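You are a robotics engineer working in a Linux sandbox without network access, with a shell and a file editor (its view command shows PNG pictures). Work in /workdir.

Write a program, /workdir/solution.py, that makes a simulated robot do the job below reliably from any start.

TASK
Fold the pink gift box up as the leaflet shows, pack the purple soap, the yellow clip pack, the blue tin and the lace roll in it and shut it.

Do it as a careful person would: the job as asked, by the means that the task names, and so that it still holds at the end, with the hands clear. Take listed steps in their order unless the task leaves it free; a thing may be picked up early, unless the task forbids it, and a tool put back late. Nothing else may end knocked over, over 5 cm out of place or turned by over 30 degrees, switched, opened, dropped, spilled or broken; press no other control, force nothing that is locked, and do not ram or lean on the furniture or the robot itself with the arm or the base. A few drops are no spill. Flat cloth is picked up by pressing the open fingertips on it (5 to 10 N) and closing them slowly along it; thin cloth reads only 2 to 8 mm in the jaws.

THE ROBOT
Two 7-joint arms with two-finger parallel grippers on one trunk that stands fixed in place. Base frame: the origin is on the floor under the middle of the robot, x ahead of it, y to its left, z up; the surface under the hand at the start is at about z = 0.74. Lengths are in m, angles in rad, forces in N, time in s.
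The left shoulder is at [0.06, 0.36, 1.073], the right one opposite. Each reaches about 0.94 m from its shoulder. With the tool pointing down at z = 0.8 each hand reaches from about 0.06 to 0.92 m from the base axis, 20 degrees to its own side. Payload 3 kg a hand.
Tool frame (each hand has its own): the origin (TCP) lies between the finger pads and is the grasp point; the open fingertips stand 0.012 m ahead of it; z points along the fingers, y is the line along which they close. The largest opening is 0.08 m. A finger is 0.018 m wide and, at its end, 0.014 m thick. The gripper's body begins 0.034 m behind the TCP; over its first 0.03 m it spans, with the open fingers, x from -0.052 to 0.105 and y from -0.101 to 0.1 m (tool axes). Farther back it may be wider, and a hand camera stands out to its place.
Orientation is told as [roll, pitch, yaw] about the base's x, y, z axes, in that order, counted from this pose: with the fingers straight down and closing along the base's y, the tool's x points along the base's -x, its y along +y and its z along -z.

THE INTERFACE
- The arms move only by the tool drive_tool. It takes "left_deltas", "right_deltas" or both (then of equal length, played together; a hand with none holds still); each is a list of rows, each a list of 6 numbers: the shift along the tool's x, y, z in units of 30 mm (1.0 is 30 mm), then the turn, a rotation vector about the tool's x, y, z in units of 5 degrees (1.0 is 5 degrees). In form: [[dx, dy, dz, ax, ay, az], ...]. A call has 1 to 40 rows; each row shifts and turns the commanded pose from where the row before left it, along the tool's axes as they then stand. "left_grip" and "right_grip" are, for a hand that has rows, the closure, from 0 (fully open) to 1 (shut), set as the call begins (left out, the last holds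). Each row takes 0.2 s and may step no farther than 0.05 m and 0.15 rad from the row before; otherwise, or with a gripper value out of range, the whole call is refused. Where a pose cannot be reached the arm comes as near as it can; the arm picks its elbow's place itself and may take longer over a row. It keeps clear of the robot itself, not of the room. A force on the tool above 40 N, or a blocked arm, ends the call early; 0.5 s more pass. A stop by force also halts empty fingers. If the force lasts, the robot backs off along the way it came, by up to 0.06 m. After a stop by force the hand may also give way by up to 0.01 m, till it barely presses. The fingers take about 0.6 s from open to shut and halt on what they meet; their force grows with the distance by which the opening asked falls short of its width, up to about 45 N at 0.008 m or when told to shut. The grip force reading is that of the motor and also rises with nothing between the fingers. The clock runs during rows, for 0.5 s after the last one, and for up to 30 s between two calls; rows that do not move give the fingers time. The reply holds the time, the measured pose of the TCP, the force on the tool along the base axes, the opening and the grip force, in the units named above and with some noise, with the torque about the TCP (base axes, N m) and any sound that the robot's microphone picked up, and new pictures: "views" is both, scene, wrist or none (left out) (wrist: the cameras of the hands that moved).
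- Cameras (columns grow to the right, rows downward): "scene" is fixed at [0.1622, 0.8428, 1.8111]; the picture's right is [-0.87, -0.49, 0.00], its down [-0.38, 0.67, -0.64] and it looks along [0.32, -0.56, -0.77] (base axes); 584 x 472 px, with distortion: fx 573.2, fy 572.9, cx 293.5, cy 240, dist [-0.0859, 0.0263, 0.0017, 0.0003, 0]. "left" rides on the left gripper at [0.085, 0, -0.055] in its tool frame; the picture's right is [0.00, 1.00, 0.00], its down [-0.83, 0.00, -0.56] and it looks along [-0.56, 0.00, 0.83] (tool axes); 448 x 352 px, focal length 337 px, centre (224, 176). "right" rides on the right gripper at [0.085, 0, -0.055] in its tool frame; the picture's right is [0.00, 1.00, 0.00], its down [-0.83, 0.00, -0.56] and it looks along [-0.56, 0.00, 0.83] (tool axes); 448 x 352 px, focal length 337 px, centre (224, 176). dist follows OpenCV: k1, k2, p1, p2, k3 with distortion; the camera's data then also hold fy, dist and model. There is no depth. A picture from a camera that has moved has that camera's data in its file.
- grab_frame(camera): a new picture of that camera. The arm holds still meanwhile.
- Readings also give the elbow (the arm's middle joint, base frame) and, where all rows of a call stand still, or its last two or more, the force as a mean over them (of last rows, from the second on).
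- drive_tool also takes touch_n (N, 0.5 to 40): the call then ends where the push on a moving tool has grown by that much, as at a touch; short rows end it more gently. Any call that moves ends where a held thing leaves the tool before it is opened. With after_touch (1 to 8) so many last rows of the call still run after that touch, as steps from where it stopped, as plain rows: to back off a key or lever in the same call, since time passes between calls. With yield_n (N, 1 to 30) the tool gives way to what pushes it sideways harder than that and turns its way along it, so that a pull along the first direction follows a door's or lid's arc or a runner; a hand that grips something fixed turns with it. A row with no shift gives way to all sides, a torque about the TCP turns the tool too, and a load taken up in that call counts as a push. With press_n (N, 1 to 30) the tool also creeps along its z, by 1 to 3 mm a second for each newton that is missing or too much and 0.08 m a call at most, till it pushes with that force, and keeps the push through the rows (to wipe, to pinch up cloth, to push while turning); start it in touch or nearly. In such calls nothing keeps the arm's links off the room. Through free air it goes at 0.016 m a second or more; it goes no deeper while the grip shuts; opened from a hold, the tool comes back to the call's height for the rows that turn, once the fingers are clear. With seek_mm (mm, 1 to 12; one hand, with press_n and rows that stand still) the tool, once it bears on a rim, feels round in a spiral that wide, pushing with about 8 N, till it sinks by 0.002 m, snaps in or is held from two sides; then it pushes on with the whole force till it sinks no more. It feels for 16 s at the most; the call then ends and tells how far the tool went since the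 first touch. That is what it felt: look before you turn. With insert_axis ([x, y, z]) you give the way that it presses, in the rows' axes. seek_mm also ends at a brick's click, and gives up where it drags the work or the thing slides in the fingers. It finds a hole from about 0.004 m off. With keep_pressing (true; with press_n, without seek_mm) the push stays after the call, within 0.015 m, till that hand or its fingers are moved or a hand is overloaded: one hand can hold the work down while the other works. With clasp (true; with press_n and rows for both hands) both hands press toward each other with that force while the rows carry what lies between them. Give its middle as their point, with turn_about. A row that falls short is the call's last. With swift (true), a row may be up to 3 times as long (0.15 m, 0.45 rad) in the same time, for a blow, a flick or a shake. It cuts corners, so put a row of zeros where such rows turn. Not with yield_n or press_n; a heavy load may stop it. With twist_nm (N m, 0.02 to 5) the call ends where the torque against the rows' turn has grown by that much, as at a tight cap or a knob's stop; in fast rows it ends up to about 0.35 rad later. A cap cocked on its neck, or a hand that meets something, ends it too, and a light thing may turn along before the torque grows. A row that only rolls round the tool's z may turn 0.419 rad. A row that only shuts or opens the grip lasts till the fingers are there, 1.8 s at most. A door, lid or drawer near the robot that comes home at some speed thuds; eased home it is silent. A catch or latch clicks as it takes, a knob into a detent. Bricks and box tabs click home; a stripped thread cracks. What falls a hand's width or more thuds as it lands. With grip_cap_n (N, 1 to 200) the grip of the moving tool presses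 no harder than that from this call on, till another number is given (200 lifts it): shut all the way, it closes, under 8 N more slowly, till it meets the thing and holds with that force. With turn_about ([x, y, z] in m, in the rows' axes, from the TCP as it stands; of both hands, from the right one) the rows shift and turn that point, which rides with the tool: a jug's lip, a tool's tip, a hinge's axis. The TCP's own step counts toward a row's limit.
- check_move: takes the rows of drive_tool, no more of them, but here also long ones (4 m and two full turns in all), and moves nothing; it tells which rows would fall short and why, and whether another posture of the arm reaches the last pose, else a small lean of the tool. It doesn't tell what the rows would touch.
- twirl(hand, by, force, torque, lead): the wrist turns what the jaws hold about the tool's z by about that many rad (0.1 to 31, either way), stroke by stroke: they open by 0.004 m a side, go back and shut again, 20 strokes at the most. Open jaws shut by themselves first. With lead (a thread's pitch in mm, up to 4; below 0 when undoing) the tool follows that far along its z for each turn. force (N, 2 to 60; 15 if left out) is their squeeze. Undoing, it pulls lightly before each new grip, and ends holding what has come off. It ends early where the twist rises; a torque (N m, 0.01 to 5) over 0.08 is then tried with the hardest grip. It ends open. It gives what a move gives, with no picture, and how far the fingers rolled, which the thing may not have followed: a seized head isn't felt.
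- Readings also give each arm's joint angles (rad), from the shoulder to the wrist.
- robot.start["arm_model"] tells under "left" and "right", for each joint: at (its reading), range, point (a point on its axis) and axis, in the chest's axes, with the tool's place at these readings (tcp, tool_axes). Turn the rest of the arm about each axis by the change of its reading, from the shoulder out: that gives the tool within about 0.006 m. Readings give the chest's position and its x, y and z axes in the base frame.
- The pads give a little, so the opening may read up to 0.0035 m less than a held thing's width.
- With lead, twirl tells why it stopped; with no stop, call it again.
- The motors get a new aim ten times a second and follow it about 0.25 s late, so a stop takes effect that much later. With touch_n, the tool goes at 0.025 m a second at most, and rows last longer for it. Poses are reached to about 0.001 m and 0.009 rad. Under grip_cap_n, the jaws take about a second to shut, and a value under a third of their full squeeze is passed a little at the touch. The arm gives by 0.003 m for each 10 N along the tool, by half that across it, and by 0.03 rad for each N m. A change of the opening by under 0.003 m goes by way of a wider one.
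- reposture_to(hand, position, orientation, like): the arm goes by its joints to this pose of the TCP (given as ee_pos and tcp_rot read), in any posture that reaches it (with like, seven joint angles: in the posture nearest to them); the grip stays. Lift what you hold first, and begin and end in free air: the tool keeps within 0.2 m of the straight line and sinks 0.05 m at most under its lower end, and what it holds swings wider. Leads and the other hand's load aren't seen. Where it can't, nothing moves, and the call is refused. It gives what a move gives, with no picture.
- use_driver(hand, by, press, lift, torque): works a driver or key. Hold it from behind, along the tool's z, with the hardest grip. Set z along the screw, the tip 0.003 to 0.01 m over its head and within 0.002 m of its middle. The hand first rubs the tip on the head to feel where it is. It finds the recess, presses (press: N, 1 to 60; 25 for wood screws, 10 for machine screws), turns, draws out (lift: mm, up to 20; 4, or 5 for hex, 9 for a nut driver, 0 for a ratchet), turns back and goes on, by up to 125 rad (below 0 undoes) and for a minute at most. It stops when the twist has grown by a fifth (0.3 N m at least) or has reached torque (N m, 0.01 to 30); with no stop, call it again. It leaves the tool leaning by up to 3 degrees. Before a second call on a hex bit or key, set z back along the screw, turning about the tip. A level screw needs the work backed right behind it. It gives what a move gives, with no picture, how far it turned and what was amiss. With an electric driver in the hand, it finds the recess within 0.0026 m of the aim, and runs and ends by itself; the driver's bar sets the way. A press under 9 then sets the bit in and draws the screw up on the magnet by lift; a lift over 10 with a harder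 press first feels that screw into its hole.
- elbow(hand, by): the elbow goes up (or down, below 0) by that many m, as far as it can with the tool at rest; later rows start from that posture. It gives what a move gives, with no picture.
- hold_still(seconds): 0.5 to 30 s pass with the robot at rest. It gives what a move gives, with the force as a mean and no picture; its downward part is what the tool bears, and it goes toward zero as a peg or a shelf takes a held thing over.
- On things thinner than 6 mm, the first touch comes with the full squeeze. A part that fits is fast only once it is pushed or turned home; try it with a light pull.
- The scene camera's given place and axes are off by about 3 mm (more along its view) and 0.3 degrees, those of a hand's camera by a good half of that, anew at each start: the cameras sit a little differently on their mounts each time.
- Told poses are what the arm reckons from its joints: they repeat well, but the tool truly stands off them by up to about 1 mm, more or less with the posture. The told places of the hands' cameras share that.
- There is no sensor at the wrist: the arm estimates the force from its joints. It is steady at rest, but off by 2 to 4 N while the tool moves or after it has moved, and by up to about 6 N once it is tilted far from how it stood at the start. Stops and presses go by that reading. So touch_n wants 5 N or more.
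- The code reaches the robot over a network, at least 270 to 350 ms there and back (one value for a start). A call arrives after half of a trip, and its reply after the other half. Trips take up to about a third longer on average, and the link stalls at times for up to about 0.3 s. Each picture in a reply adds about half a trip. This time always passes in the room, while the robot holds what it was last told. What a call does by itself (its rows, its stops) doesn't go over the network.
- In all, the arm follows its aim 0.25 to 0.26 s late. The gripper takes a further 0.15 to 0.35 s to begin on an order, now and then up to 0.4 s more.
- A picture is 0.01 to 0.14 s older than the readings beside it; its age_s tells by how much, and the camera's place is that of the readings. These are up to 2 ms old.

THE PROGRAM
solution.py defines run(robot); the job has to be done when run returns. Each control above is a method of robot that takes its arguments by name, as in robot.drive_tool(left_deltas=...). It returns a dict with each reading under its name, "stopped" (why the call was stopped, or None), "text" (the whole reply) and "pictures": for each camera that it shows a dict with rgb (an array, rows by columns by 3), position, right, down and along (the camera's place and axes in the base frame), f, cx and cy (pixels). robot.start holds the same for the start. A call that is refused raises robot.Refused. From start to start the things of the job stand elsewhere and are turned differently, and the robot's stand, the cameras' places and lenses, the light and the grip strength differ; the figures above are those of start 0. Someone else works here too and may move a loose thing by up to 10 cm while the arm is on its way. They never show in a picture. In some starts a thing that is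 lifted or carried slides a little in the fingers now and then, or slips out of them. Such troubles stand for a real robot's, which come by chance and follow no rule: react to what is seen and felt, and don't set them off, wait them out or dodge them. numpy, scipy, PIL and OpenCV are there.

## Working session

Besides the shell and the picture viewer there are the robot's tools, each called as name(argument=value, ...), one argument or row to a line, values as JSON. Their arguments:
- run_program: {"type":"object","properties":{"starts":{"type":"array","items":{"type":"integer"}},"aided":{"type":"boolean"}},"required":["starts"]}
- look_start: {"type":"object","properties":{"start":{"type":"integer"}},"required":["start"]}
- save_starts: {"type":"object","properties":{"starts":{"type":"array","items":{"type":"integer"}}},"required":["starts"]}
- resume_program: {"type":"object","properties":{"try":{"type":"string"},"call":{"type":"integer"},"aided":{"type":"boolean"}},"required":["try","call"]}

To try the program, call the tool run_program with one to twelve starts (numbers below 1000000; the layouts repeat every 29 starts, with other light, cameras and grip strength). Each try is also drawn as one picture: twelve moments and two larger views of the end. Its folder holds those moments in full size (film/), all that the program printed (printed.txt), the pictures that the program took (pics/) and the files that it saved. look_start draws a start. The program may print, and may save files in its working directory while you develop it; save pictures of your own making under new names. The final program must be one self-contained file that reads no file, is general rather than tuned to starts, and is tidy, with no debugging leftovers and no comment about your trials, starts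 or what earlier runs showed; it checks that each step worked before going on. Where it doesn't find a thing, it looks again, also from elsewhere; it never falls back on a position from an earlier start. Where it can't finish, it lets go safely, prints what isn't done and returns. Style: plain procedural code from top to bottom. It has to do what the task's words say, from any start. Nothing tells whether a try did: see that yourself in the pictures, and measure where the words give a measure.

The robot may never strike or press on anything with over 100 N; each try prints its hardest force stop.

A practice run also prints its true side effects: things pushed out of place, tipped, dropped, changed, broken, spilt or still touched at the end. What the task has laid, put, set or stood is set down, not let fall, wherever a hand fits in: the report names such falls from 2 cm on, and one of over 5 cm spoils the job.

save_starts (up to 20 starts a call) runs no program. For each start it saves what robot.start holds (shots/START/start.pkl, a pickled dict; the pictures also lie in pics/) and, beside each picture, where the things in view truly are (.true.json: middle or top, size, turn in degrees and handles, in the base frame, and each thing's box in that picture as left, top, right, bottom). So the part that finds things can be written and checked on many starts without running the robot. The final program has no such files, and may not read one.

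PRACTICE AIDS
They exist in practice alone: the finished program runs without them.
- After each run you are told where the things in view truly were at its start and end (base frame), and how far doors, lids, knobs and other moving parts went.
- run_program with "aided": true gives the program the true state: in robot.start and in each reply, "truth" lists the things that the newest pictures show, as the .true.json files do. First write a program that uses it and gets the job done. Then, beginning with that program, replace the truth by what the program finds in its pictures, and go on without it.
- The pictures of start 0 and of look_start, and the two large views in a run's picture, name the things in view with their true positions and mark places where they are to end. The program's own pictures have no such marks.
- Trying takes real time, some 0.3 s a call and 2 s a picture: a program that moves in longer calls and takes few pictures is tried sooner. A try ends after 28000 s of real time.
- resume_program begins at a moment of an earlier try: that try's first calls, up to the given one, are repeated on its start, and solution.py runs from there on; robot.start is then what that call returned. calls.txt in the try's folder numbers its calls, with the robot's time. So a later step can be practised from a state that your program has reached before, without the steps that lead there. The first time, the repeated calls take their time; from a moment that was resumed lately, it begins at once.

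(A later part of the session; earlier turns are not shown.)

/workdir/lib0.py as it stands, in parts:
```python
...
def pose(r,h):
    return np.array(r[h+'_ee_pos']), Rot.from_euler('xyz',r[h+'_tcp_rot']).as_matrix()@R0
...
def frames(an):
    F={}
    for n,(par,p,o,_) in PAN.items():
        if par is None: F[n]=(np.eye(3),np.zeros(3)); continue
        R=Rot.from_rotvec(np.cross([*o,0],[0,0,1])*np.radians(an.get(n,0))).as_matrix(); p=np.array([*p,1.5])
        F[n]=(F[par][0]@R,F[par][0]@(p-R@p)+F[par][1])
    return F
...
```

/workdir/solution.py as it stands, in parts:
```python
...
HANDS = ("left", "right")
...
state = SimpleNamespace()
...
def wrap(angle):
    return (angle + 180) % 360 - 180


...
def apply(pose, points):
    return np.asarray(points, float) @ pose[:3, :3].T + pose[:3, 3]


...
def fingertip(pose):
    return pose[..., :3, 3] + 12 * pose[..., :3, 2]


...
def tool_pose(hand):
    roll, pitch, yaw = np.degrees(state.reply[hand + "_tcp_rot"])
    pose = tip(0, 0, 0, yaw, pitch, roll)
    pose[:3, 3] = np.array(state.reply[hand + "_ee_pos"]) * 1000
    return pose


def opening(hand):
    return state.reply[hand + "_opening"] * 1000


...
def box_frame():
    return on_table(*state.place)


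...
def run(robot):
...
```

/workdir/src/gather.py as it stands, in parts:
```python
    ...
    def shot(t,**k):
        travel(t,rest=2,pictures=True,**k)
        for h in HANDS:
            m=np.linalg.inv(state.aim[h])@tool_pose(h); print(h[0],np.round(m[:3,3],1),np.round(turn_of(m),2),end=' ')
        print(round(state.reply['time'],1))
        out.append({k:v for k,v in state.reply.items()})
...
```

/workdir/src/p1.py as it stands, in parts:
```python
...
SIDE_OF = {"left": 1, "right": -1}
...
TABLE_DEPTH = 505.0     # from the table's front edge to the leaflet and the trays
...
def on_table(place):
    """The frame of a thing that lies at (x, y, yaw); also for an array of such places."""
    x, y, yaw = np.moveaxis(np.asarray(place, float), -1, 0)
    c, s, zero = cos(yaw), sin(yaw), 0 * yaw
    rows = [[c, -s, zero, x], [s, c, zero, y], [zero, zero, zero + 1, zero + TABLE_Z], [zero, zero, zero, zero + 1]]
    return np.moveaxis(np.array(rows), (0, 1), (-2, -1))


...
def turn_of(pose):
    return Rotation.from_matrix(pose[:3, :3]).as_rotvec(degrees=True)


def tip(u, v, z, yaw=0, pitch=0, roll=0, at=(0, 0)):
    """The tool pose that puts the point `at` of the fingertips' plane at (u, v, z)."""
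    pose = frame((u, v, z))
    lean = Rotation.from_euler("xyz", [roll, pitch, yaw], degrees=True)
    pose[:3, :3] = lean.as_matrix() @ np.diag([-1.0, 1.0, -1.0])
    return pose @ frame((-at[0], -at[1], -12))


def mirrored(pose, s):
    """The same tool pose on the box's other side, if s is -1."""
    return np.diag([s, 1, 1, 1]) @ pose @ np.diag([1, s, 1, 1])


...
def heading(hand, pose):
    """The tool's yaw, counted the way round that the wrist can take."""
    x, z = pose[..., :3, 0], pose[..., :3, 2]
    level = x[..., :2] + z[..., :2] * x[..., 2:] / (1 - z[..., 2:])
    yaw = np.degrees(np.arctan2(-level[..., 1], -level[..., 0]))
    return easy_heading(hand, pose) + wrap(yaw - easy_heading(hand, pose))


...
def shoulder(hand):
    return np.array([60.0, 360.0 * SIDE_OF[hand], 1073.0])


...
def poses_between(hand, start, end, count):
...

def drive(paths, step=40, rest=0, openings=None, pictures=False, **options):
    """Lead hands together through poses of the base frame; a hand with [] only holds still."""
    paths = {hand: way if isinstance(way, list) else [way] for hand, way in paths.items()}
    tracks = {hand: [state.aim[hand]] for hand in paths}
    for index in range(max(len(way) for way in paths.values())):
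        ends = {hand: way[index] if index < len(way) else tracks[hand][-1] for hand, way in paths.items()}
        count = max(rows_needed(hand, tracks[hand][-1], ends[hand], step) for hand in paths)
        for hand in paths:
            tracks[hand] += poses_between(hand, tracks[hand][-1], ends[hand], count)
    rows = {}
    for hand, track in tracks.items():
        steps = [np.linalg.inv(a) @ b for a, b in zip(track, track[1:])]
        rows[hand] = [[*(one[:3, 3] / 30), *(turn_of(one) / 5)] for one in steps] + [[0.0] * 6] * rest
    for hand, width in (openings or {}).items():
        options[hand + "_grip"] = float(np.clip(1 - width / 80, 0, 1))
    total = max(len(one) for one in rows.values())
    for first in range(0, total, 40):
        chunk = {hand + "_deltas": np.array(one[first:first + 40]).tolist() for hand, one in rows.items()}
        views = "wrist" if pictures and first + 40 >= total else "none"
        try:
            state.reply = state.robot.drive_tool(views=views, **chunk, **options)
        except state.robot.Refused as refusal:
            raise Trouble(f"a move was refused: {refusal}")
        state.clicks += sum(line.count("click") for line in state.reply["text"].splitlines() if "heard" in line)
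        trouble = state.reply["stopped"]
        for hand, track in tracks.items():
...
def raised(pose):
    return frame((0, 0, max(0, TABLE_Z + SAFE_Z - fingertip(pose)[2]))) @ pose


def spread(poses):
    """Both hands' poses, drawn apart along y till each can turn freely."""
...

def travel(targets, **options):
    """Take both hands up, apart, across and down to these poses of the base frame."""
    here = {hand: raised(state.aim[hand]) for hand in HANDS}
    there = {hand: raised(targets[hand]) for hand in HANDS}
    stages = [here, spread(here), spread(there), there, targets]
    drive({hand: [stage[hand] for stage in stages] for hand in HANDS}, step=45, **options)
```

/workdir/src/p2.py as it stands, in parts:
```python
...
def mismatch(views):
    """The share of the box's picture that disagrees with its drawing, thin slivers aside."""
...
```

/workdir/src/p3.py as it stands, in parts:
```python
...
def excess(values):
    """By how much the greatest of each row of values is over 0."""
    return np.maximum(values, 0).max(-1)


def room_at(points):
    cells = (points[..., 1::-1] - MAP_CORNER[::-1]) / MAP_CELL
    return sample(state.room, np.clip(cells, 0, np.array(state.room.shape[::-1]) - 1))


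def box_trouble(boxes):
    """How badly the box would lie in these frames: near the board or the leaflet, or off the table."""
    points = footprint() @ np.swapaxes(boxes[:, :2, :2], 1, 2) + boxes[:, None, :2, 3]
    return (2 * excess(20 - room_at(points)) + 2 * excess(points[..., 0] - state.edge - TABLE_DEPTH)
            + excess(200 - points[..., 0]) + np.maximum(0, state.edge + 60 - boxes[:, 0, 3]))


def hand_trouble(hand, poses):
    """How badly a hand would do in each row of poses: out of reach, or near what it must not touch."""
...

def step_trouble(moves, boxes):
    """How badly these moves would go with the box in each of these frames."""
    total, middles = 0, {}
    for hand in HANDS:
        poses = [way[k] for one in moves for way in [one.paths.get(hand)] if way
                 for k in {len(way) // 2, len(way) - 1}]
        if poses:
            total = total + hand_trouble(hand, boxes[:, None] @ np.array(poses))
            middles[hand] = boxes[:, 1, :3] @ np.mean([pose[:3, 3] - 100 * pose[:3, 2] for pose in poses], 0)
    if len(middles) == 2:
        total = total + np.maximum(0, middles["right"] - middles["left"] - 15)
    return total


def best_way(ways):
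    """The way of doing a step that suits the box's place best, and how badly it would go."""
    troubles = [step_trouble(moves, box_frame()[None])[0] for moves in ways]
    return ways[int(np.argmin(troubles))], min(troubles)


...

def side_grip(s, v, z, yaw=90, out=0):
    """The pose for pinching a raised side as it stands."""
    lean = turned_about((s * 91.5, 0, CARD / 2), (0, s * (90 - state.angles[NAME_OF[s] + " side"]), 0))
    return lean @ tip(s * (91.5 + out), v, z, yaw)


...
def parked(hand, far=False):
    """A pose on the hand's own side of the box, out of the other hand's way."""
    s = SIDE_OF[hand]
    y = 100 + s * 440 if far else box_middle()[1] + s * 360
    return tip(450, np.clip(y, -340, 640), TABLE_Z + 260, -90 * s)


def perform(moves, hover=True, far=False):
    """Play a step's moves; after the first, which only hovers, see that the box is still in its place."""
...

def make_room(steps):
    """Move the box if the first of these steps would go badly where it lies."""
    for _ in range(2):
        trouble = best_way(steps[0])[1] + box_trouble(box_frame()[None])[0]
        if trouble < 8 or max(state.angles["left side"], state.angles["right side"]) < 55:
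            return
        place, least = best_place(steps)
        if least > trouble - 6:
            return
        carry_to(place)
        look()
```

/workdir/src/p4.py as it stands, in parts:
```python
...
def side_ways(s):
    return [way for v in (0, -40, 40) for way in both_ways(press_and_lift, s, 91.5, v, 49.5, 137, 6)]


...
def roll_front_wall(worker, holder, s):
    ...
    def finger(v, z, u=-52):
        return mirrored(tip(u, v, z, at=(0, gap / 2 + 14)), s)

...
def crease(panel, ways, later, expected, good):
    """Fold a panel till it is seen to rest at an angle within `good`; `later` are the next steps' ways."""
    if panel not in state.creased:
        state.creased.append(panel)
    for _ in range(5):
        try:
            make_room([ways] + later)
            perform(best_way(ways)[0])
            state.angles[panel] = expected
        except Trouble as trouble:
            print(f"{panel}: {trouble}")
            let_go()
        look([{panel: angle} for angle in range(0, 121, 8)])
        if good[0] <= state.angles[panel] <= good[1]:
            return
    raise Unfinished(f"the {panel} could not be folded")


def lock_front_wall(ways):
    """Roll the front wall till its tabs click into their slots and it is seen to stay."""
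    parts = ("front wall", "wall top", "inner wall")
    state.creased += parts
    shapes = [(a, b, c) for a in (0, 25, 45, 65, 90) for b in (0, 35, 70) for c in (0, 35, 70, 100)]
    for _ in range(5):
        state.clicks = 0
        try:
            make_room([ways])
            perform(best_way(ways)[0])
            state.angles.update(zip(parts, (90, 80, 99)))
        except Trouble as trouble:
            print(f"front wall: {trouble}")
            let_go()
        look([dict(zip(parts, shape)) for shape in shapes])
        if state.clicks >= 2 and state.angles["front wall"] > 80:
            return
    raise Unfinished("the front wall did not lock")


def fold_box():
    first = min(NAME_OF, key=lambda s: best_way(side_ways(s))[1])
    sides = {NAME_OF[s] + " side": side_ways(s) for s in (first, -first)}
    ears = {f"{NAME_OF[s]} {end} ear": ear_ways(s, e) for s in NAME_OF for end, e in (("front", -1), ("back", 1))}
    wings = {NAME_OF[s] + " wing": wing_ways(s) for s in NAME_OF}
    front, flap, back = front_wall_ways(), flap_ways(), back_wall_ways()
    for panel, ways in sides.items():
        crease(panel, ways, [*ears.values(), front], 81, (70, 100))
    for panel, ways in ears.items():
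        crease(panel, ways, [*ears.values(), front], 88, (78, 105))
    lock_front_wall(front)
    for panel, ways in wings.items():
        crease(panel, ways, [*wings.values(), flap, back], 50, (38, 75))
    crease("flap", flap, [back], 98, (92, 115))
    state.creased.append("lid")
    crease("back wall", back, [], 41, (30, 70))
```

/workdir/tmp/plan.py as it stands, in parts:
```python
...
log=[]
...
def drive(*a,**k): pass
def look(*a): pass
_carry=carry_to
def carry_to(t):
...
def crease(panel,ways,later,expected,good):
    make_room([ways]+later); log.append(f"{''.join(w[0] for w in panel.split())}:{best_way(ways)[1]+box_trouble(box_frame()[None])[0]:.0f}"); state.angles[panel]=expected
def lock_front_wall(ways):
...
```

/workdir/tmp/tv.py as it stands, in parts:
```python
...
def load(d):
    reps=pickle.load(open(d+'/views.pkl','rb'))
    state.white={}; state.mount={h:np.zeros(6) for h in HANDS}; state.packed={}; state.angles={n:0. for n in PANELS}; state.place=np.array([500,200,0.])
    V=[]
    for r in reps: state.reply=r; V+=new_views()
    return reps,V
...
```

```bash
cd /workdir; cat > src/dbg.py <<'E'


# ======== development only
import pickle, os, time as _time, json as _json
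np.set_printoptions(precision=1, suppress=True, linewidth=220)
CFG = _json.loads('''@CFG@''')
_D = SimpleNamespace(calls=0, T={}, new=[], done=[], log=None, n=0, t0=_time.time())
_TN = {'left wing': 'left lid wing', 'right wing': 'right lid wing', 'flap': 'lid flap'}
def _ab(n): return ''.join(w[0] for w in n.split()).upper() if n != 'flap' else 'LF'
def _note(r):
    tr = r.get('truth')
    if tr:
        tr = tr['things'] if isinstance(tr, dict) else tr
        _D.new = [t['name'] for t in tr]; _D.T.update({t['name']: t for t in tr})
def _true():
    b = _D.T.get('pink gift box') if 'pink gift box' in _D.new else None
    an = {n: _D.T['pink gift box ' + _TN.get(n, n)]['now'] for n in PANELS if 'pink gift box ' + _TN.get(n, n) in _D.new}
    return (np.array([b['centre'][0] * 1000, b['centre'][1] * 1000, b['yaw']]) if b else None), an
class _Robot:
    def __init__(s, r): s.r = r; s.Refused = r.Refused; s.start = r.start
    def __getattr__(s, name):
        def call(*a, **k):
            r = getattr(s.r, name)(*a, **k); _D.calls += 1; _note(r)
            if name in ('drive_tool', 'hold_still'):
                B = np.linalg.inv(box_frame()); keep = state.reply; state.reply = r
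                t = f"{_D.calls} t={r['time']:.0f}"
                for h in HANDS:
                    if h + '_deltas' in k or name == 'hold_still':
                        t += f" {h[0]}{fingertip(B @ tool_pose(h))} F{np.round(B[:3, :3] @ np.array(r[h + '_wrist_force'])).astype(int)} o{opening(h):.0f}"
                state.reply = keep
                if r['stopped']: t += ' STOP ' + str(r['stopped'])[:200]
                t += ''.join(' ' + l[:200] for l in r['text'].split('\n') if 'heard' in l or 'short' in l)
                if name == 'drive_tool' and CFG.get('peek') and _D.step in CFG['peek'] and k.get('views') != 'wrist':
                    _note(s.r.grab_frame(camera=CFG.get('cam', 'scene'))); _D.calls += 1; p, an = _true()
                    t += ' | ' + ' '.join(f'{_ab(n)}={a:.0f}' for n, a in an.items() if n in CFG.get('show', PANELS) and abs(a) > 0.6)
                    if p is not None: t += f" box{apply(B, (*p[:2], 740))[:2]} {wrap(p[2] - state.place[2]):.0f}"
                print(t, file=_D.log, flush=True)
            return r
        return call
def _say(*a):
    print(*a); print(*a, file=_D.log, flush=True)
_new_views = new_views
def new_views():
    _D.n += 1
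    keep = {k: v for k, v in vars(state).items() if k not in ('robot', 'room')}
    if CFG.get('save', 1): pickle.dump(dict(state=keep, step=_D.step, calls=_D.calls), open(f'v{_D.n:03d}.pkl', 'wb'))
    _D.views = _new_views()
    return _D.views
def _report(tag):
    p, an = _true()
    t = f"{tag} v{_D.n} c{_D.calls} t={state.reply['time']:.0f} at[{state.place[0]:.0f},{state.place[1]:.0f},{state.place[2]:.0f}] mm={mismatch(_D.views):.3f}"
    if p is not None: t += f" err[{state.place[0]-p[0]:.1f},{state.place[1]-p[1]:.1f},{wrap(state.place[2]-p[2]):.1f}]"
    for n in PANELS:
        if n == _D.step or (n in an and abs(an[n] - state.angles[n]) > 4) or (_D.step == 'front wall' and n in ('wall top', 'inner wall')) or (_D.step == 'shut' and n in ('lid', 'back wall', 'flap', 'left wing', 'right wing')):
            t += f" {_ab(n)}={state.angles[n]:.0f}/{an[n]:.0f}" if n in an else f" {_ab(n)}={state.angles[n]:.0f}"
    _say(t)
_look = look
def look(*a, **k):
    try: _look(*a, **k)
    finally: _report('  look')
_carry_to = carry_to
def carry_to(t):
    _say('  carry', np.array(t)); _carry_to(t)
def _step(fn, name):
    def wrapped(*a, **k):
        n = name(*a)
        if n in _D.done: return
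        _D.step = n
        pickle.dump(dict(state={k: v for k, v in vars(state).items() if k != 'robot'}, done=_D.done, calls=_D.calls, n=_D.n), open(f'ck_{_D.calls}.pkl', 'wb'))
        if CFG.get('until') == n: raise SystemExit
        _say(f'{n} (call {_D.calls}, real {_time.time()-_D.t0:.0f})')
        out = fn(*a, **k); _D.done.append(n)
        if n == 'survey': _report(f'  edge {state.edge}')
        return out
    return wrapped
survey = _step(survey, lambda: 'survey')
crease = _step(crease, lambda p, *a: p)
lock_front_wall = _step(lock_front_wall, lambda *a: 'front wall')
if 'pack' in globals(): pack = _step(pack, lambda n, *a: n)
if 'shut_box' in globals(): shut_box = _step(shut_box, lambda *a: 'shut')
_begin = begin
def begin(robot):
    _D.log = open('log.txt', 'w'); _D.step = ''
    _begin(_Robot(robot)); _note(robot.start)
    if CFG.get('resume'):
        c = pickle.load(open(CFG['resume'], 'rb'))
        vars(state).update(c['state']); _D.done = c['done']; _D.calls = c['calls']; _D.n = c['n']
E
cat > build.sh <<'E'
#!/bin/bash
# build.sh final | build.sh '{"resume": "...", "until": "...", "peek": [...]}'
cd /workdir
if [ "$1" = final ]; then cat src/p[1-9].py > solution.py
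else (cat src/p[1-9].py; sed "s|@CFG@|${1:-{\}}|" src/dbg.py) > solution.py; fi
python3 -m pyflakes solution.py 2>/dev/null; python3 -m py_compile solution.py && wc -l solution.py
E
chmod +x build.sh; ./build.sh; grep -n "^CFG" solution.py
```

```text
1164 solution.py
1083:CFG = _json.loads('''{}''')
```

run_program(
  starts=[13],
  aided=true,
)

```text
start 13: the program ran to its end; ended at 609 s after 156 calls; force stops 4, the hardest at 51 N; side effects: none; picture: runs/058_start13/film.png
truly, at the start (base frame, m): pink gift box middle [0.5, 0.16, 0.741], turned -20.0 degrees; purple soap middle [0.545, -0.148, 0.757], turned 14.0 degrees; pink gift box inside top [0.501, 0.162, 0.743], turned -20.0 degrees; yellow clip pack middle [0.627, -0.128, 0.756], turned 14.0 degrees; blue tin middle [0.649, -0.216, 0.757], turned 14.0 degrees; lace roll middle [0.567, -0.237, 0.757], turned 14.0 degrees; board of goods middle [0.597, -0.18, 0.744], turned 14.0 degrees; pink gift box right side middle [0.61, 0.121, 0.741], turned to 0.0 degrees (shut 90.0, open 0.0); pink gift box back wall middle [0.531, 0.246, 0.741], turned to -0.0 degrees (shut 90.0, open 0.0); pink gift box front wall middle [0.469, 0.074, 0.741], turned to -0.0 degrees (shut 90.0, open 0.0); pink gift box right back ear middle [0.64, 0.207, 0.741], turned to 0.0 degrees (shut 90.0, open 0.0); pink gift box wall top middle [0.46, 0.048, 0.741], turned to -0.0 degrees (shut 90.0, open 0.0); pink gift box right front ear middle [0.578, 0.034, 0.741], turned to -0.0 degrees (shut 90.0, open 0.0); pink gift box left side middle [0.391, 0.199, 0.741], turned to -0.0 degrees (shut 90.0, open 0.0); pink gift box inner wall middle [0.451, 0.022, 0.741], turned to -0.0 degrees (shut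 90.0, open 0.0); pink gift box left back ear middle [0.421, 0.285, 0.741], turned to 0.0 degrees (shut 90.0, open 0.0)
truly, at the end (base frame, m): pink gift box middle [0.571, 0.125, 0.741], turned -38.0 degrees; purple soap middle [0.545, -0.148, 0.757], turned 14.0 degrees; pink gift box inside top [0.573, 0.126, 0.743], turned -38.0 degrees; yellow clip pack middle [0.627, -0.128, 0.756], turned 14.0 degrees; blue tin middle [0.649, -0.216, 0.757], turned 14.0 degrees; lace roll middle [0.567, -0.237, 0.757], turned 14.0 degrees; pink gift box inner wall middle [0.515, 0.051, 0.8], turned to 26.6 degrees (shut 90.0, open 0.0); pink gift box right front ear middle [0.586, 0.034, 0.771], turned to 89.7 degrees (shut 90.0, open 0.0); pink gift box right side middle [0.647, 0.066, 0.766], turned to 80.4 degrees (shut 90.0, open 0.0); pink gift box wall top middle [0.508, 0.042, 0.776], turned to 54.0 degrees (shut 90.0, open 0.0); pink gift box left lid wing middle [0.598, 0.332, 0.742], turned to 0.4 degrees (shut 90.0, open 0.0); pink gift box right back ear middle [0.667, 0.136, 0.77], turned to 81.2 degrees (shut 90.0, open 0.0); pink gift box front wall middle [0.519, 0.057, 0.757], turned to 38.5 degrees (shut 90.0, open 0.0); pink gift box lid flap middle [0.729, 0.33, 0.742], turned to 0.0 degrees (shut 90.0, open 0.0); pink gift box left back ear middle [0.556, 0.217, 0.77], turned to 89.6 degrees (shut 90.0, open 0.0); pink gift box lid middle [0.68, 0.265, 0.742], turned to -0.0 degrees (shut 90.0, open 0.0)
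truly, parts that move: pink gift box right side turns from 90 (shut) to 0 (open) degrees: 0 at the start, 0 to 136.1 on the way, 80.4 at the end; pink gift box back wall turns from 90 (shut) to 0 (open) degrees: -0 at the start, -1.1 to 1.9 on the way, 0 at the end; pink gift box front wall turns from 90 (shut) to 0 (open) degrees: -0 at the start, -0 to 83.7 on the way, 38.5 at the end; pink gift box right back ear turns from 90 (shut) to 0 (open) degrees: 0 at the start, -3.3 to 152 on the way, 81.2 at the end; pink gift box wall top turns from 90 (shut) to 0 (open) degrees: -0 at the start, -0 to 92.1 on the way, 54 at the end; pink gift box right front ear turns from 90 (shut) to 0 (open) degrees: -0 at the start, -3.3 to 151.7 on the way, 89.7 at the end; pink gift box left side turns from 90 (shut) to 0 (open) degrees: -0 at the start, -0 to 137.8 on the way, 81.4 at the end; pink gift box inner wall turns from 90 (shut) to 0 (open) degrees: -0 at the start, -0 to 44.5 on the way, 26.6 at the end
survey (call 0, real 0)
  edge 350.0 v3 c3 t=15 at[500,159,-20] mm=0.000 err[-0.4,-0.7,0.5]
right side (call 3, real 9)
  look v5 c16 t=61 at[500,158,-20] mm=0.000 err[-0.3,-1.5,0.3] RS=80/80
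left side (call 16, real 44)
  carry [ 566.  120. -110.]
  look v7 c23 t=90 at[566,117,-110] mm=0.000 err[-0.6,-0.0,0.0] LS=0/0
  look v9 c36 t=131 at[567,117,-110] mm=0.000 err[-0.8,-0.9,-0.0] LS=80/81
right front ear (call 36, real 98)
  look v11 c45 t=167 at[566,111,-109] mm=0.000 err[-1.1,0.0,0.4] RFE=91/90
right back ear (call 45, real 125)
  carry [ 566.  120. -110.]
  look v13 c52 t=189 at[564,118,-110] mm=0.000 err[-0.5,-0.3,-0.2] RBE=-1/-1
  look v15 c61 t=224 at[559,113,-113] mm=0.000 err[-0.5,-0.4,0.2] RBE=88/89
left front ear (call 61, real 166)
  carry [ 566.  120. -110.]
  look v17 c68 t=248 at[566,119,-110] mm=0.000 err[-0.3,-0.0,0.2] LFE=-1/-1
  look v19 c77 t=285 at[566,120,-111] mm=0.000 err[-1.0,-1.0,-0.3] LFE=91/90
left back ear (call 77, real 207)
  look v21 c86 t=322 at[565,122,-109] mm=0.000 err[-0.9,-0.6,0.2] LBE=90/90
front wall (call 86, real 238)
front wall: the right arm fell short
  look v23 c96 t=363 at[598,110,-107] mm=0.000 err[-1.3,-0.1,0.2] FW=27 WT=-5/10 IW=27/12
  carry [542.  80. -50.]
  look v25 c103 t=388 at[541,80,-50] mm=0.000 err[-0.6,-0.6,0.1] FW=28/25 WT=-6/10 IW=26/12
front wall: stopped in row 5 (right hand): the force on the tool passed its limit at 42 N (the readings are from after the stop); the commanded pose is now the measured one
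  look v27 c118 t=451 at[558,98,-46] mm=0.000 err[-1.1,-1.1,0.6] FW=47/46 WT=71/49 IW=1/27
front wall: stopped in row 5 (right hand): the force on the tool passed its limit at 51 N (the readings are from after the stop); the commanded pose is now the measured one
  look v29 c133 t=515 at[567,110,-44] mm=0.000 err[-0.7,-1.0,0.3] FW=43/41 WT=71/52 IW=3/27
front wall: stopped in row 5 (right hand): the force on the tool passed its limit at 49 N (the readings are from after the stop); the commanded pose is now the measured one
  look v31 c148 t=579 at[576,124,-40] mm=0.000 err[-0.2,-0.8,0.2] FW=40/38 WT=72/54 IW=5/27
front wall: stopped in row 8 (right hand): the force on the tool passed its limit at 40 N (the readings are from after the stop); the commanded pose is now the measured one
  look v33 c155 t=606 at[571,124,-37] mm=0.000 err[0.1,-1.0,0.6] FW=39/38 WT=72/54 IW=5/27
Not done: the front wall did not lock
```

```bash
cd /workdir
awk '$1>=87 && $1<=118' runs/058_start13/log.txt | cut -c1-230
```

```text
87 t=329 l[-94.9  28.5  87.7] F[-3 -1  0] o40 r[ -14.8 -222.8   88.2] F[-2  1  0] o46
88 t=332 l[-95.2  29.2  27.8] F[0 0 2] o40 r[ -14.9 -217.     6.6] F[-2  1 -1] o46
89 t=334 l[-90.7  28.5  28.2] F[-1  0  1] o3 r[ -15.2 -215.1    0.3] F[ 4 -2 10] o45
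90 t=337 r[ -15.5 -211.9    0.3] F[  0 -16   4] o47
91 t=344 r[ -15.4 -180.4   39.7] F[  3 -12   8] o44
92 t=348 r[  52.  -215.5    1.6] F[-1  2  1] o46
93 t=352 r[  52.3 -118.2   91.2] F[-1 -2  3] o46 right hand out of reach, approached as far as the arm can: row 19 (row 19: the arm would meet the other arm; short by 0.007 m and 0.0 rad)
94 t=354 l[-91.2  28.8  27.9] F[-2  0  0] o24 r[  52.2 -118.7   89.9] F[-2  0  0] o46
95 t=357 l[-90.9  47.4 188.4] F[0 0 2] o24 r[  52.5 -118.4  188.5] F[-1  2 -2] o46
96 t=363 l[-161.5   -2.4  218. ] F[0 2 0] o80 r[160.7 108.8 217.8] F[-1  1  0] o80
97 t=369 l[-105.    -1.4   86.5] F[-1  2  1] o40 r[472.8 -10.4 258.1] F[-1  2  1] o80
98 t=371 l[-95.3  -0.8  25.8] F[0 1 1] o40
99 t=374 l[-95.3  -1.   25.6] F[0 1 1] o3
100 t=379 l[  -7.5 -125.7   25.6] F[-1  2  0] o3
101 t=381 l[-96.4  -0.9  25.6] F[1 1 0] o30
102 t=382 l[-105.5   -0.7   76.7] F[0 0 0] o30
103 t=388 l[-131.2  173.4  218.4] F[1 0 1] o80 r[130.4 -44.1 217.8] F[2 0 0] o80
104 t=396 l[-97.   29.2  87.7] F[0 2 1] o40 r[ -14.6 -222.6   89.3] F[-1  2  0] o46
105 t=398 l[-96.5  29.1  27.1] F[1 0 2] o40 r[ -14.8 -217.8    7.2] F[1 0 1] o46
106 t=400 l[-93.   28.9  27.2] F[0 0 1] o3 r[ -15.1 -215.6    0.4] F[ 0 -6 11] o46
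107 t=403 r[ -14.4 -202.6    0.5] F[ 0 -2  0] o46
108 t=410 r[ -14.7 -176.5   38.3] F[ 2 -4  3] o45
109 t=414 r[  52.  -215.7    2.2] F[0 1 0] o46
110 t=420 r[ 51.7 -70.9  85.1] F[1 0 6] o46
111 t=425 r[ 51.6 -87.1  51.2] F[ 1  0 11] o46
112 t=432 l[-92.8  29.4  27. ] F[1 2 2] o3 r[ 51.7 -86.8  51.2] F[ 1  0 11] o46
113 t=436 r[ 51.4 -55.6  45.2] F[ 1 -1 16] o45
114 t=437 r[ 51.2 -52.9  44.6] F[-1 -2 15] o33
115 t=439 r[ 51.3 -50.6  43. ] F[1 2 1] o47 STOP stopped in row 5 (right hand): the force on the tool passed its limit at 42 N (the readings are from after the stop); the commanded pose is now the measured one
116 t=441 l[-92.9  30.   26.9] F[2 0 1] o24 r[ 51.  -50.5  42.2] F[1 3 1] o47
117 t=444 l[-93.2  48.8 186.1] F[-1  2  0] o24 r[ 51.5 -50.9 188.3] F[1 2 0] o47
118 t=451 l[-132.7  173.8  216.7] F[1 1 1] o80 r[129.7 -43.9 218.8] F[ 2  2 -1] o80
```

```bash
cd /workdir; python3 - <<'E'
s=open('src/p1.py').read()
s=s.replace('''    rows = {}
    for hand, track in tracks.items():
        steps = [np.linalg.inv(a) @ b for a, b in zip(track, track[1:])]
        rows[hand] = [[*(one[:3, 3] / 30), *(turn_of(one) / 5)] for one in steps] + [[0.0] * 6] * rest
''','''    rows = {hand: rows_along(track) + [[0.0] * 6] * rest for hand, track in tracks.items()}
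''')
s=s.replace('''np.array(one[first:first + 40]).tolist()''','''one[first:first + 40]''')
s=s.replace('''def drive(paths,''','''def rows_along(track):
    steps = [np.linalg.inv(a) @ b for a, b in zip(track, track[1:])]
    return [(one[:3, 3] / 30).tolist() + (turn_of(one) / 5).tolist() for one in steps]


def drive(paths,''')
s=s[:s.index('def travel(')]+'''def stages_to(targets):
    """Both hands' poses on the way up, apart, across and down to these targets."""
    here = {hand: raised(state.aim[hand]) for hand in HANDS}
    there = {hand: raised(targets[hand]) for hand in HANDS}
    return [here, spread(here), spread(there), there, targets]


def travel(targets, **options):
    stages = stages_to(targets)
    drive({hand: [stage[hand] for stage in stages] for hand in HANDS}, step=45, **options)


def can_follow(stages):
    """Ask the robot whether its arms could go through these pairs of poses."""
    tracks = {hand: [state.aim[hand]] for hand in HANDS}
    for stage in stages:
        count = max(1 + int(abs(heading(hand, stage[hand]) - heading(hand, tracks[hand][-1])) / 100) for hand in HANDS)
        for hand in HANDS:
            tracks[hand] += poses_between(hand, tracks[hand][-1], stage[hand], count)
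    try:
        reply = state.robot.check_move(**{hand + "_deltas": rows_along(tracks[hand][:41]) for hand in HANDS})
    except state.robot.Refused:
        return True
    return "short" not in reply["text"]
'''
open('src/p1.py','w').write(s)
s=open('src/p3.py').read()
a=s.index('def step_trouble('); b=s.index('def side_grip(')
s=s[:a]+'''def arms_trouble(poses):
    """How near each wrist comes to the other arm, seen from above, in each row of pairs of poses."""
    wrists = {hand: (pose[..., :3, 3] - 230 * pose[..., :3, 2])[..., :2] for hand, pose in poses.items()}
    trouble = 0
    for hand, other in (HANDS, HANDS[::-1]):
        arm, wrist = wrists[other] - shoulder(other)[:2], wrists[hand] - shoulder(other)[:2]
        part = (arm * wrist).sum(-1) / (arm * arm).sum(-1)
        aside = SIDE_OF[hand] * (arm[..., 0] * wrist[..., 1] - arm[..., 1] * wrist[..., 0]) / np.linalg.norm(arm, axis=-1)
        trouble = trouble + excess((175 - aside) * (part < 0.92))
    return trouble


def snapshots(moves):
    """The hands' poses at moments through a step, one for every few centimetres that a hand goes."""
    shots, now = [], {}
    for one in moves:
        for index in range(max(len(way) for way in one.paths.values())):
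            now = dict(now, **{hand: way[index] for hand, way in one.paths.items() if index < len(way)})
            if not shots or max(np.abs((now[hand] - shots[-1][hand])[:3] * (100, 100, 100, 1)).max() for hand in now) > 35:
                shots.append(now)
        if one.hold or one.feel:
            shots.append(now)
    return shots


def step_trouble(moves, boxes):
    """How badly these moves would go with the box in each of these frames."""
    shots = snapshots(moves)
    poses = {hand: boxes[:, None] @ np.array([shot[hand] for shot in shots]) for hand in shots[0]}
    total = sum(hand_trouble(hand, poses[hand]) for hand in poses)
    return total + arms_trouble(poses) if len(poses) == 2 else total


def rehearse(moves, place):
    """Whether the robot says that it could make these moves with the box at that place."""
    box = on_table(place)
    stages = [{hand: box @ shot[hand] if hand in shot else parked(hand) for hand in HANDS} for shot in snapshots(moves)]
    return can_follow(stages_to(stages[0])[1:] + stages[1:])


def ranked(ways, place):
    """The ways of doing a step at that place, with how badly each would go, the best first."""
    troubles = [step_trouble(moves, on_table(place)[None])[0] for moves in ways]
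    return [(troubles[k], ways[k]) for k in np.argsort(troubles)]


def workable(ways, place, limit):
    """The best way that is under this limit of trouble and passes its rehearsal, if there is one."""
    return next((moves for trouble, moves in ranked(ways, place) if trouble < limit and rehearse(moves, place)), None)


def best_place(steps):
    """The place that suits the first of these steps, and as far as can be the others too."""
    places = np.stack(np.meshgrid(state.edge + np.arange(60, 300, 12), np.arange(-40, 380, 20),
                                  np.arange(-130, -40, 10), indexing="ij"), -1).reshape(-1, 3)
    lying = box_trouble(on_table(places), 8)
    places, lying = places[lying < lying.min() + 25], lying[lying < lying.min() + 25]
    troubles = [np.min([step_trouble(moves, on_table(places)) for moves in ways], 0) for ways in steps]
    later = np.minimum(np.max(troubles, 0), 40) + 0.3 * np.minimum(np.mean(troubles, 0), 40)
    costs = 2 * (lying + troubles[0]) + later + 0.05 * np.abs(places[:, 2] + 90)
    first = places[costs.argmin()]
    for _ in range(10):
        best = costs.argmin()
        if workable(steps[0], places[best], troubles[0][best] + 10):
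            return places[best]
        costs += 1000 * (np.abs(places - places[best]) < (20, 30, 15)).all(1)
    return first


'''+s[b:]
s=s.replace('def box_trouble(boxes):','def box_trouble(boxes, margin=0):').replace('2 * excess(20 - room_at(points)) + 2 * excess(points[..., 0] - state.edge - TABLE_DEPTH)','2 * excess(14 + margin - room_at(points)) + 2 * excess(points[..., 0] - state.edge - TABLE_DEPTH)')
s=s[:s.index('def make_room(')]+'''def choose_way(steps):
    """The way to do the first of these steps; the box is moved first if it lies badly for that."""
    ways = steps[0]
    moves = workable(ways, state.place, 15 - box_trouble(box_frame()[None])[0])
    if moves is None and max(state.angles["left side"], state.angles["right side"]) > 55:
        place = best_place(steps)
        if np.abs(wrap(place[2] - state.place[2])) > 4 or np.linalg.norm(place[:2] - state.place[:2]) > 8:
            carry_to(place)
            look()
    return moves or workable(ways, state.place, 80) or ranked(ways, state.place)[0][1]
'''
open('src/p3.py','w').write(s)
s=open('src/p4.py').read()
s=s.replace('''            make_room([ways] + later)
            perform(best_way(ways)[0])
''','''            perform(choose_way([ways] + later))
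''').replace('''            make_room([ways])
            perform(best_way(ways)[0])
''','''            perform(choose_way([ways]))
''').replace("best_way(side_ways(s))[1]","ranked(side_ways(s), state.place)[0][0]")
s=s.replace("return mirrored(tip(u, v, z, at=(0, gap / 2 + 14)), s)","return mirrored(tip(u, v, z, 0, 0, -3 if z < 30 else 0, at=(0, gap / 2 + 14)), s)")
open('src/p4.py','w').write(s)
s=open('src/dbg.py').read()
s=s.replace("            if name in ('drive_tool', 'hold_still'):","            if name == 'check_move': print(_D.calls, 'CHECK', f'{_time.time()-t0:.1f}s', len(k['left_deltas']), r['text'][:CFG.get('chk', 160)].replace('\\n', ' / '), file=_D.log, flush=True)\n            if name in ('drive_tool', 'hold_still'):").replace("            r = getattr(s.r, name)(*a, **k);","            t0 = _time.time()\n            try: r = getattr(s.r, name)(*a, **k)\n            except s.Refused as e: _say('REFUSED', name, e); raise\n           ")
open('src/dbg.py','w').write(s)
s=open('tmp/plan.py').read()
s=s.replace("make_room([ways]+later);","choose_way([ways]+later);").replace("best_way(ways)[1]","ranked(ways,state.place)[0][0]").replace("def look(*a): pass","def look(*a): pass\ndef rehearse(*a): return True")
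open('tmp/plan.py','w').write(s)
E
export OMP_NUM_THREADS=1; python3 tmp/plan.py | sed -n '1p;3p;4p;8p;9p;14p;15p;16p;21p;23p'; ./build.sh '{"resume":"/workdir/runs/058_start13/ck_86.pkl","peek":["front wall"],"show":["front wall","wall top","inner wall","left side","right side"],"until":"right wing","chk":500}'
```

```text
0 300 rs:61 [192,60,-50] ls:-4 rfe:-4 [216,200,-110] rbe:-5 [216,80,-60] lfe:-3 lbe:-6 fw:-5 [144,40,-50] rw:-2 lw:-3 [60,240,-130] f:-6 [180,40,-50] bw:-6 2s
2 300 rs:23 [216,40,-60] ls:-6 rfe:-5 rbe:-0 lfe:-3 lbe:-6 fw:-5 [168,-20,-50] rw:-1 lw:-2 f:-2 bw:-2 1s
3 250 ls:60 [240,60,-50] rs:-6 rfe:-5 [216,-40,-90] rbe:-8 lfe:-6 [240,60,-50] lbe:-7 fw:-1 [192,40,-50] rw:-2 lw:-3 [228,-40,-50] f:-2 bw:-2 2s
7 400 ls:118 [132,180,-80] rs:-5 rfe:-3 [180,160,-100] rbe:-3 lfe:-2 lbe:-3 [192,200,-50] fw:-2 [60,140,-80] rw:-0 lw:11 [60,280,-130] f:-3 [72,100,-50] bw:-5 1s
8 250 rs:4 [156,180,-90] ls:-7 rfe:-0 [180,300,-130] rbe:-5 [204,140,-50] lfe:54 lbe:1 [240,160,-50] fw:-6 [60,260,-120] rw:-6 [60,140,-80] lw:-5 [96,260,-120] f:-5 [264,160,-50] bw:0 1s
13 350 rs:53 [216,60,-70] ls:-5 rfe:2 rbe:-4 lfe:-1 lbe:-4 fw:5 [108,20,-50] rw:-1 lw:-2 [168,200,-130] f:-1 [132,40,-50] bw:-6 1s
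14 300 ls:118 [180,160,-50] rs:-7 rfe:-6 [132,320,-130] rbe:-5 [216,240,-100] lfe:29 lbe:-4 [192,140,-50] fw:-6 [60,220,-120] rw:-5 lw:-4 [60,260,-130] f:-6 [192,120,-50] bw:-4 1s
15 350 ls:16 [132,200,-80] rs:-7 rfe:-4 [84,300,-130] rbe:-5 [204,220,-90] lfe:5 lbe:-3 [192,160,-50] fw:-4 [60,260,-110] rw:-2 lw:-1 [60,320,-130] f:-4 [156,140,-50] bw:-4 1s
20 250 ls:68 [204,140,-90] rs:-8 rfe:-5 [204,220,-130] rbe:-6 [228,100,-60] lfe:26 lbe:4 [240,140,-50] fw:-6 [60,200,-120] rw:-7 lw:-6 f:-3 [228,100,-50] bw:-5 1s
22 400 ls:26 [216,120,-100] rs:-3 rfe:1 rbe:-2 lfe:-1 lbe:-2 [192,120,-50] fw:-3 [60,20,-50] rw:-1 lw:-2 [108,140,-120] f:-0 [72,40,-50] bw:-6 1s
1221 solution.py
```

resume_program(
  try="058_start13",
  call=86,
  aided=true,
)

```text
start 13: the program ran to its end; ended at 714 s after 165 calls; force stops 4, the hardest at 50 N; side effects: none; picture: runs/059_start13/film.png
truly, at the start (base frame, m): pink gift box middle [0.5, 0.16, 0.741], turned -20.0 degrees; purple soap middle [0.545, -0.148, 0.757], turned 14.0 degrees; pink gift box inside top [0.501, 0.162, 0.743], turned -20.0 degrees; yellow clip pack middle [0.627, -0.128, 0.756], turned 14.0 degrees; blue tin middle [0.649, -0.216, 0.757], turned 14.0 degrees; lace roll middle [0.567, -0.237, 0.757], turned 14.0 degrees; board of goods middle [0.597, -0.18, 0.744], turned 14.0 degrees; pink gift box right side middle [0.61, 0.121, 0.741], turned to 0.0 degrees (shut 90.0, open 0.0); pink gift box back wall middle [0.531, 0.246, 0.741], turned to -0.0 degrees (shut 90.0, open 0.0); pink gift box front wall middle [0.469, 0.074, 0.741], turned to -0.0 degrees (shut 90.0, open 0.0); pink gift box right back ear middle [0.64, 0.207, 0.741], turned to 0.0 degrees (shut 90.0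, open 0.0); pink gift box wall top middle [0.46, 0.048, 0.741], turned to -0.0 degrees (shut 90.0, open 0.0); pink gift box right front ear middle [0.578, 0.034, 0.741], turned to -0.0 degrees (shut 90.0, open 0.0); pink gift box left side middle [0.391, 0.199, 0.741], turned to -0.0 degrees (shut 90.0, open 0.0); pink gift box inner wall middle [0.451, 0.022, 0.741], turned to -0.0 degrees (shut 90.0, open 0.0); pink gift box left back ear middle [0.421, 0.285, 0.741], turned to 0.0 degrees (shut 90.0, open 0.0)
truly, at the end (base frame, m): pink gift box middle [0.558, 0.141, 0.742], turned -36.0 degrees; purple soap middle [0.545, -0.148, 0.757], turned 14.0 degrees; pink gift box inside top [0.559, 0.142, 0.743], turned -36.0 degrees; yellow clip pack middle [0.627, -0.128, 0.756], turned 14.0 degrees; blue tin middle [0.649, -0.216, 0.757], turned 14.0 degrees; lace roll middle [0.567, -0.237, 0.757], turned 14.0 degrees; pink gift box right front ear middle [0.574, 0.05, 0.771], turned to 88.2 degrees (shut 90.0, open 0.0); pink gift box inner wall middle [0.506, 0.07, 0.794], turned to 71.0 degrees (shut 90.0, open 0.0); pink gift box right side middle [0.635, 0.084, 0.766], turned to 80.3 degrees (shut 90.0, open 0.0); pink gift box wall top middle [0.495, 0.056, 0.776], turned to 30.3 degrees (shut 90.0, open 0.0); pink gift box left lid wing middle [0.58, 0.348, 0.742], turned to 0.5 degrees (shut 90.0, open 0.0); pink gift box front wall middle [0.507, 0.072, 0.757], turned to 39.8 degrees (shut 90.0, open 0.0); pink gift box right back ear middle [0.651, 0.152, 0.771], turned to 88.2 degrees (shut 90.0, open 0.0); pink gift box left back ear middle [0.541, 0.233, 0.77], turned to 87.2 degrees (shut 90.0, open 0.0); pink gift box lid middle [0.663, 0.284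, 0.742], turned to 0.0 degrees (shut 90.0, open 0.0); pink gift box lid flap middle [0.711, 0.349, 0.742], turned to 0.5 degrees (shut 90.0, open 0.0)
truly, parts that move: pink gift box right side turns from 90 (shut) to 0 (open) degrees: 0 at the start, 0 to 136.1 on the way, 80.3 at the end; pink gift box back wall turns from 90 (shut) to 0 (open) degrees: -0 at the start, -0.8 to 0.6 on the way, -0.3 at the end; pink gift box front wall turns from 90 (shut) to 0 (open) degrees: -0 at the start, -0 to 90.6 on the way, 39.8 at the end; pink gift box right back ear turns from 90 (shut) to 0 (open) degrees: 0 at the start, -3.3 to 152 on the way, 88.2 at the end; pink gift box wall top turns from 90 (shut) to 0 (open) degrees: -0 at the start, -0 to 57.1 on the way, 30.3 at the end; pink gift box right front ear turns from 90 (shut) to 0 (open) degrees: -0 at the start, -3.3 to 151.7 on the way, 88.2 at the end; pink gift box left side turns from 90 (shut) to 0 (open) degrees: -0 at the start, -0 to 137.8 on the way, 81.4 at the end; pink gift box inner wall turns from 90 (shut) to 0 (open) degrees: -0 at the start, -0 to 122.5 on the way, 71 at the end
front wall (call 86, real 309)
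  carry [542. 100. -50.]
  look v23 c99 t=350 at[542,102,-50] mm=0.000 err[-1.0,-1.5,0.3] FW=1/0 WT=-0/0 IW=-0/-0
  look v25 c135 t=428 at[535,92,-51] mm=0.000 err[-0.5,-0.9,0.3] FW=49/52 WT=67/28 IW=33/71
front wall: stopped in row 3 (right hand): the force on the tool passed its limit at 50 N (the readings are from after the stop); the commanded pose is now the measured one
  look v27 c163 t=498 at[538,98,-49] mm=0.000 err[-1.3,-1.1,0.0] FW=47/47 WT=32/28 IW=68/71
front wall: stopped in row 4 (right hand): the force on the tool passed its limit at 48 N (the readings are from after the stop); the commanded pose is now the measured one
  look v29 c191 t=568 at[547,112,-46] mm=0.000 err[-0.4,-0.8,0.4] FW=41/41 WT=31/28 IW=70/71
front wall: stopped in row 4 (right hand): the force on the tool passed its limit at 49 N (the readings are from after the stop); the commanded pose is now the measured one
  look v31 c219 t=638 at[551,123,-41] mm=0.000 err[-0.8,-0.7,-0.4] FW=41/41 WT=30/29 IW=71/71
front wall: stopped in row 5 (right hand): the force on the tool passed its limit at 46 N (the readings are from after the stop); the commanded pose is now the measured one
while letting go: the left arm fell short
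  look v33 c249 t=711 at[557,140,-36] mm=0.000 err[-0.9,-1.2,-0.3] FW=40/40 WT=30/30 IW=72/71
Not done: the front wall did not lock
```

```bash
cd /workdir; sed -n '1,4p' runs/059_start13/log.txt | cut -c1-400; awk '$1>=99 && $1<=134' runs/059_start13/log.txt | cut -c1-230; grep -A1 STOP runs/059_start13/log.txt | head -1 | cut -c1-400; ls runs/059_start13/pics | tr '\n' ' ' | cut -c1-900
```

```text
front wall (call 86, real 309)
87 CHECK 0.8s 17 every row is in reach
  carry [542. 100. -50.]
88 t=328 l[-105.5   -1.7   86.4] F[1 1 0] o40 r[475.6  38.5 258.2] F[-1  2 -2] o80
99 t=350 l[-130.6  162.6  218.1] F[ 1 -1  0] o80 r[130.5 -56.8 218.5] F[-1  1  0] o80
100 CHECK 0.5s 17 every row is in reach
101 t=357 l[-96.3  28.9  87.3] F[1 0 2] o40 r[ -15.  -223.4   88.6] F[ 1  1 -2] o46
102 t=360 l[-96.2  29.3  27.7] F[0 0 1] o40 r[ -14.9 -218.5    8. ] F[1 2 0] o46 | LS=81 box[-0.5  1.7] -0
104 t=362 l[-93.   29.7  27.9] F[1 1 0] o3 r[ -15.5 -216.2    1.8] F[ 2 -6 11] o45 | LS=90 box[-1.8  0.2] -0
106 t=366 r[ -14.9 -204.3    2.2] F[ 1 -1  2] o45 | LS=90 box[-1.3  2.4] -0
108 t=374 r[ -14.  -179.2   39.8] F[  2 -11  10] o44 | WT=22 IW=30 LS=90 box[-2.4  7.3] 1
110 t=378 r[  52.1 -217.     4. ] F[1 1 0] o46 | WT=8 IW=13 LS=90 box[-1.1  1. ] -0
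112 t=384 r[ 52.6 -72.3  85.4] F[0 1 3] o46 | FW=82 WT=27 IW=33 LS=90 box[-1.3  2.4] 1
114 t=390 r[ 52.6 -88.6  51.3] F[ 2 -3 12] o46 | FW=51 WT=34 IW=89 LS=90 box[-1.3  2.4] 1
116 t=397 l[-92.7  29.9  27.7] F[1 2 4] o3 r[ 52.6 -88.1  51.3] F[ 2 -1 11] o46
117 t=401 r[ 52.7 -57.6  39.9] F[0 2 4] o46 | FW=87 WT=30 IW=96 LS=90 box[-1.3  2.4] 1
119 t=403 r[ 52.3 -54.8  38.9] F[-1  1  3] o30 | FW=89 WT=29 IW=99 LS=90 box[-1.  -0.4] -0
121 t=405 r[ 52.6 -53.4  21.2] F[ 1 -1 15] o32 | FW=90 WT=36 IW=111 LS=90 box[-1.  -0.4] -0
123 t=408 r[ 52.4 -61.2  14.5] F[0 4 2] o18 | FW=90 WT=44 IW=122 LS=90 box[-1.7 -1.2] -1
125 t=410 r[ 53.  -65.   13.6] F[0 5 1] o9 | FW=91 WT=57 IW=122 LS=90 box[-1.  -0.4] -1
127 t=413 r[ 52.4 -64.7  13.7] F[-1  5  0] o14 | FW=90 WT=50 IW=122 LS=90 box[-1.6 -2.6] -1
129 t=416 r[ 52.5 -63.3   9.3] F[-1 -2 16] o14 | FW=90 WT=54 IW=118 LS=90 box[-1.7 -1.2] -1
131 t=419 l[-92.6  29.5  27.8] F[2 1 1] o34 r[ 52.9 -64.5  13.6] F[0 2 0] o30 | FW=89 WT=43 IW=110 LS=87 box[ -3.  -10.5] -0
133 t=421 l[-94.8  28.9  87.1] F[0 0 2] o34 r[ 53.  -64.8  80. ] F[ 0  3 -1] o31 | FW=89 WT=42 IW=110 LS=87 box[ -2.1 -12.6] -0
157 t=484 r[ 54.7 -54.6  49.3] F[-1 -1  9] o36 STOP stopped in row 3 (right hand): the force on the tool passed its limit at 50 N (the readings are from after the stop); the commanded pose is now the measured one | FW=46 IW=83 LS=90 box[-2.5  7.8] 2
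116_left.json 116_left.png 116_right.json 116_right.png 118_left.json 118_left.png 118_right.json 118_right.png 121_scene.json 121_scene.png 123_scene.json 123_scene.png 125_scene.json 125_scene.png 127_scene.json 127_scene.png 129_scene.json 129_scene.png 130_left.json 130_left.png 130_right.json 130_right.png 132_left.json 132_left.png 132_right.json 132_right.png 134_scene.json 134_scene.png 136_scene.json 136_scene.png 138_scene.json 138_scene.png 140_scene.json 140_scene.png 142_scene.json 142_scene.png 144_scene.json 144_scene.png 146_scene.json 146_scene.png 149_scene.json 149_scene.png 151_scene.json 151_scene.png 153_scene.json 153_scene.png 155_scene.json 155_scene.png 157_scene.json 157_scene.png 159_scene.json 159_scene.png 161_scene.json 161_scene.png 163_scene.json 163_scene.png 165_scene.json 165_scene.png 166_left.json 166_left.png 166_right.json 166_right.png 168_left.js
```

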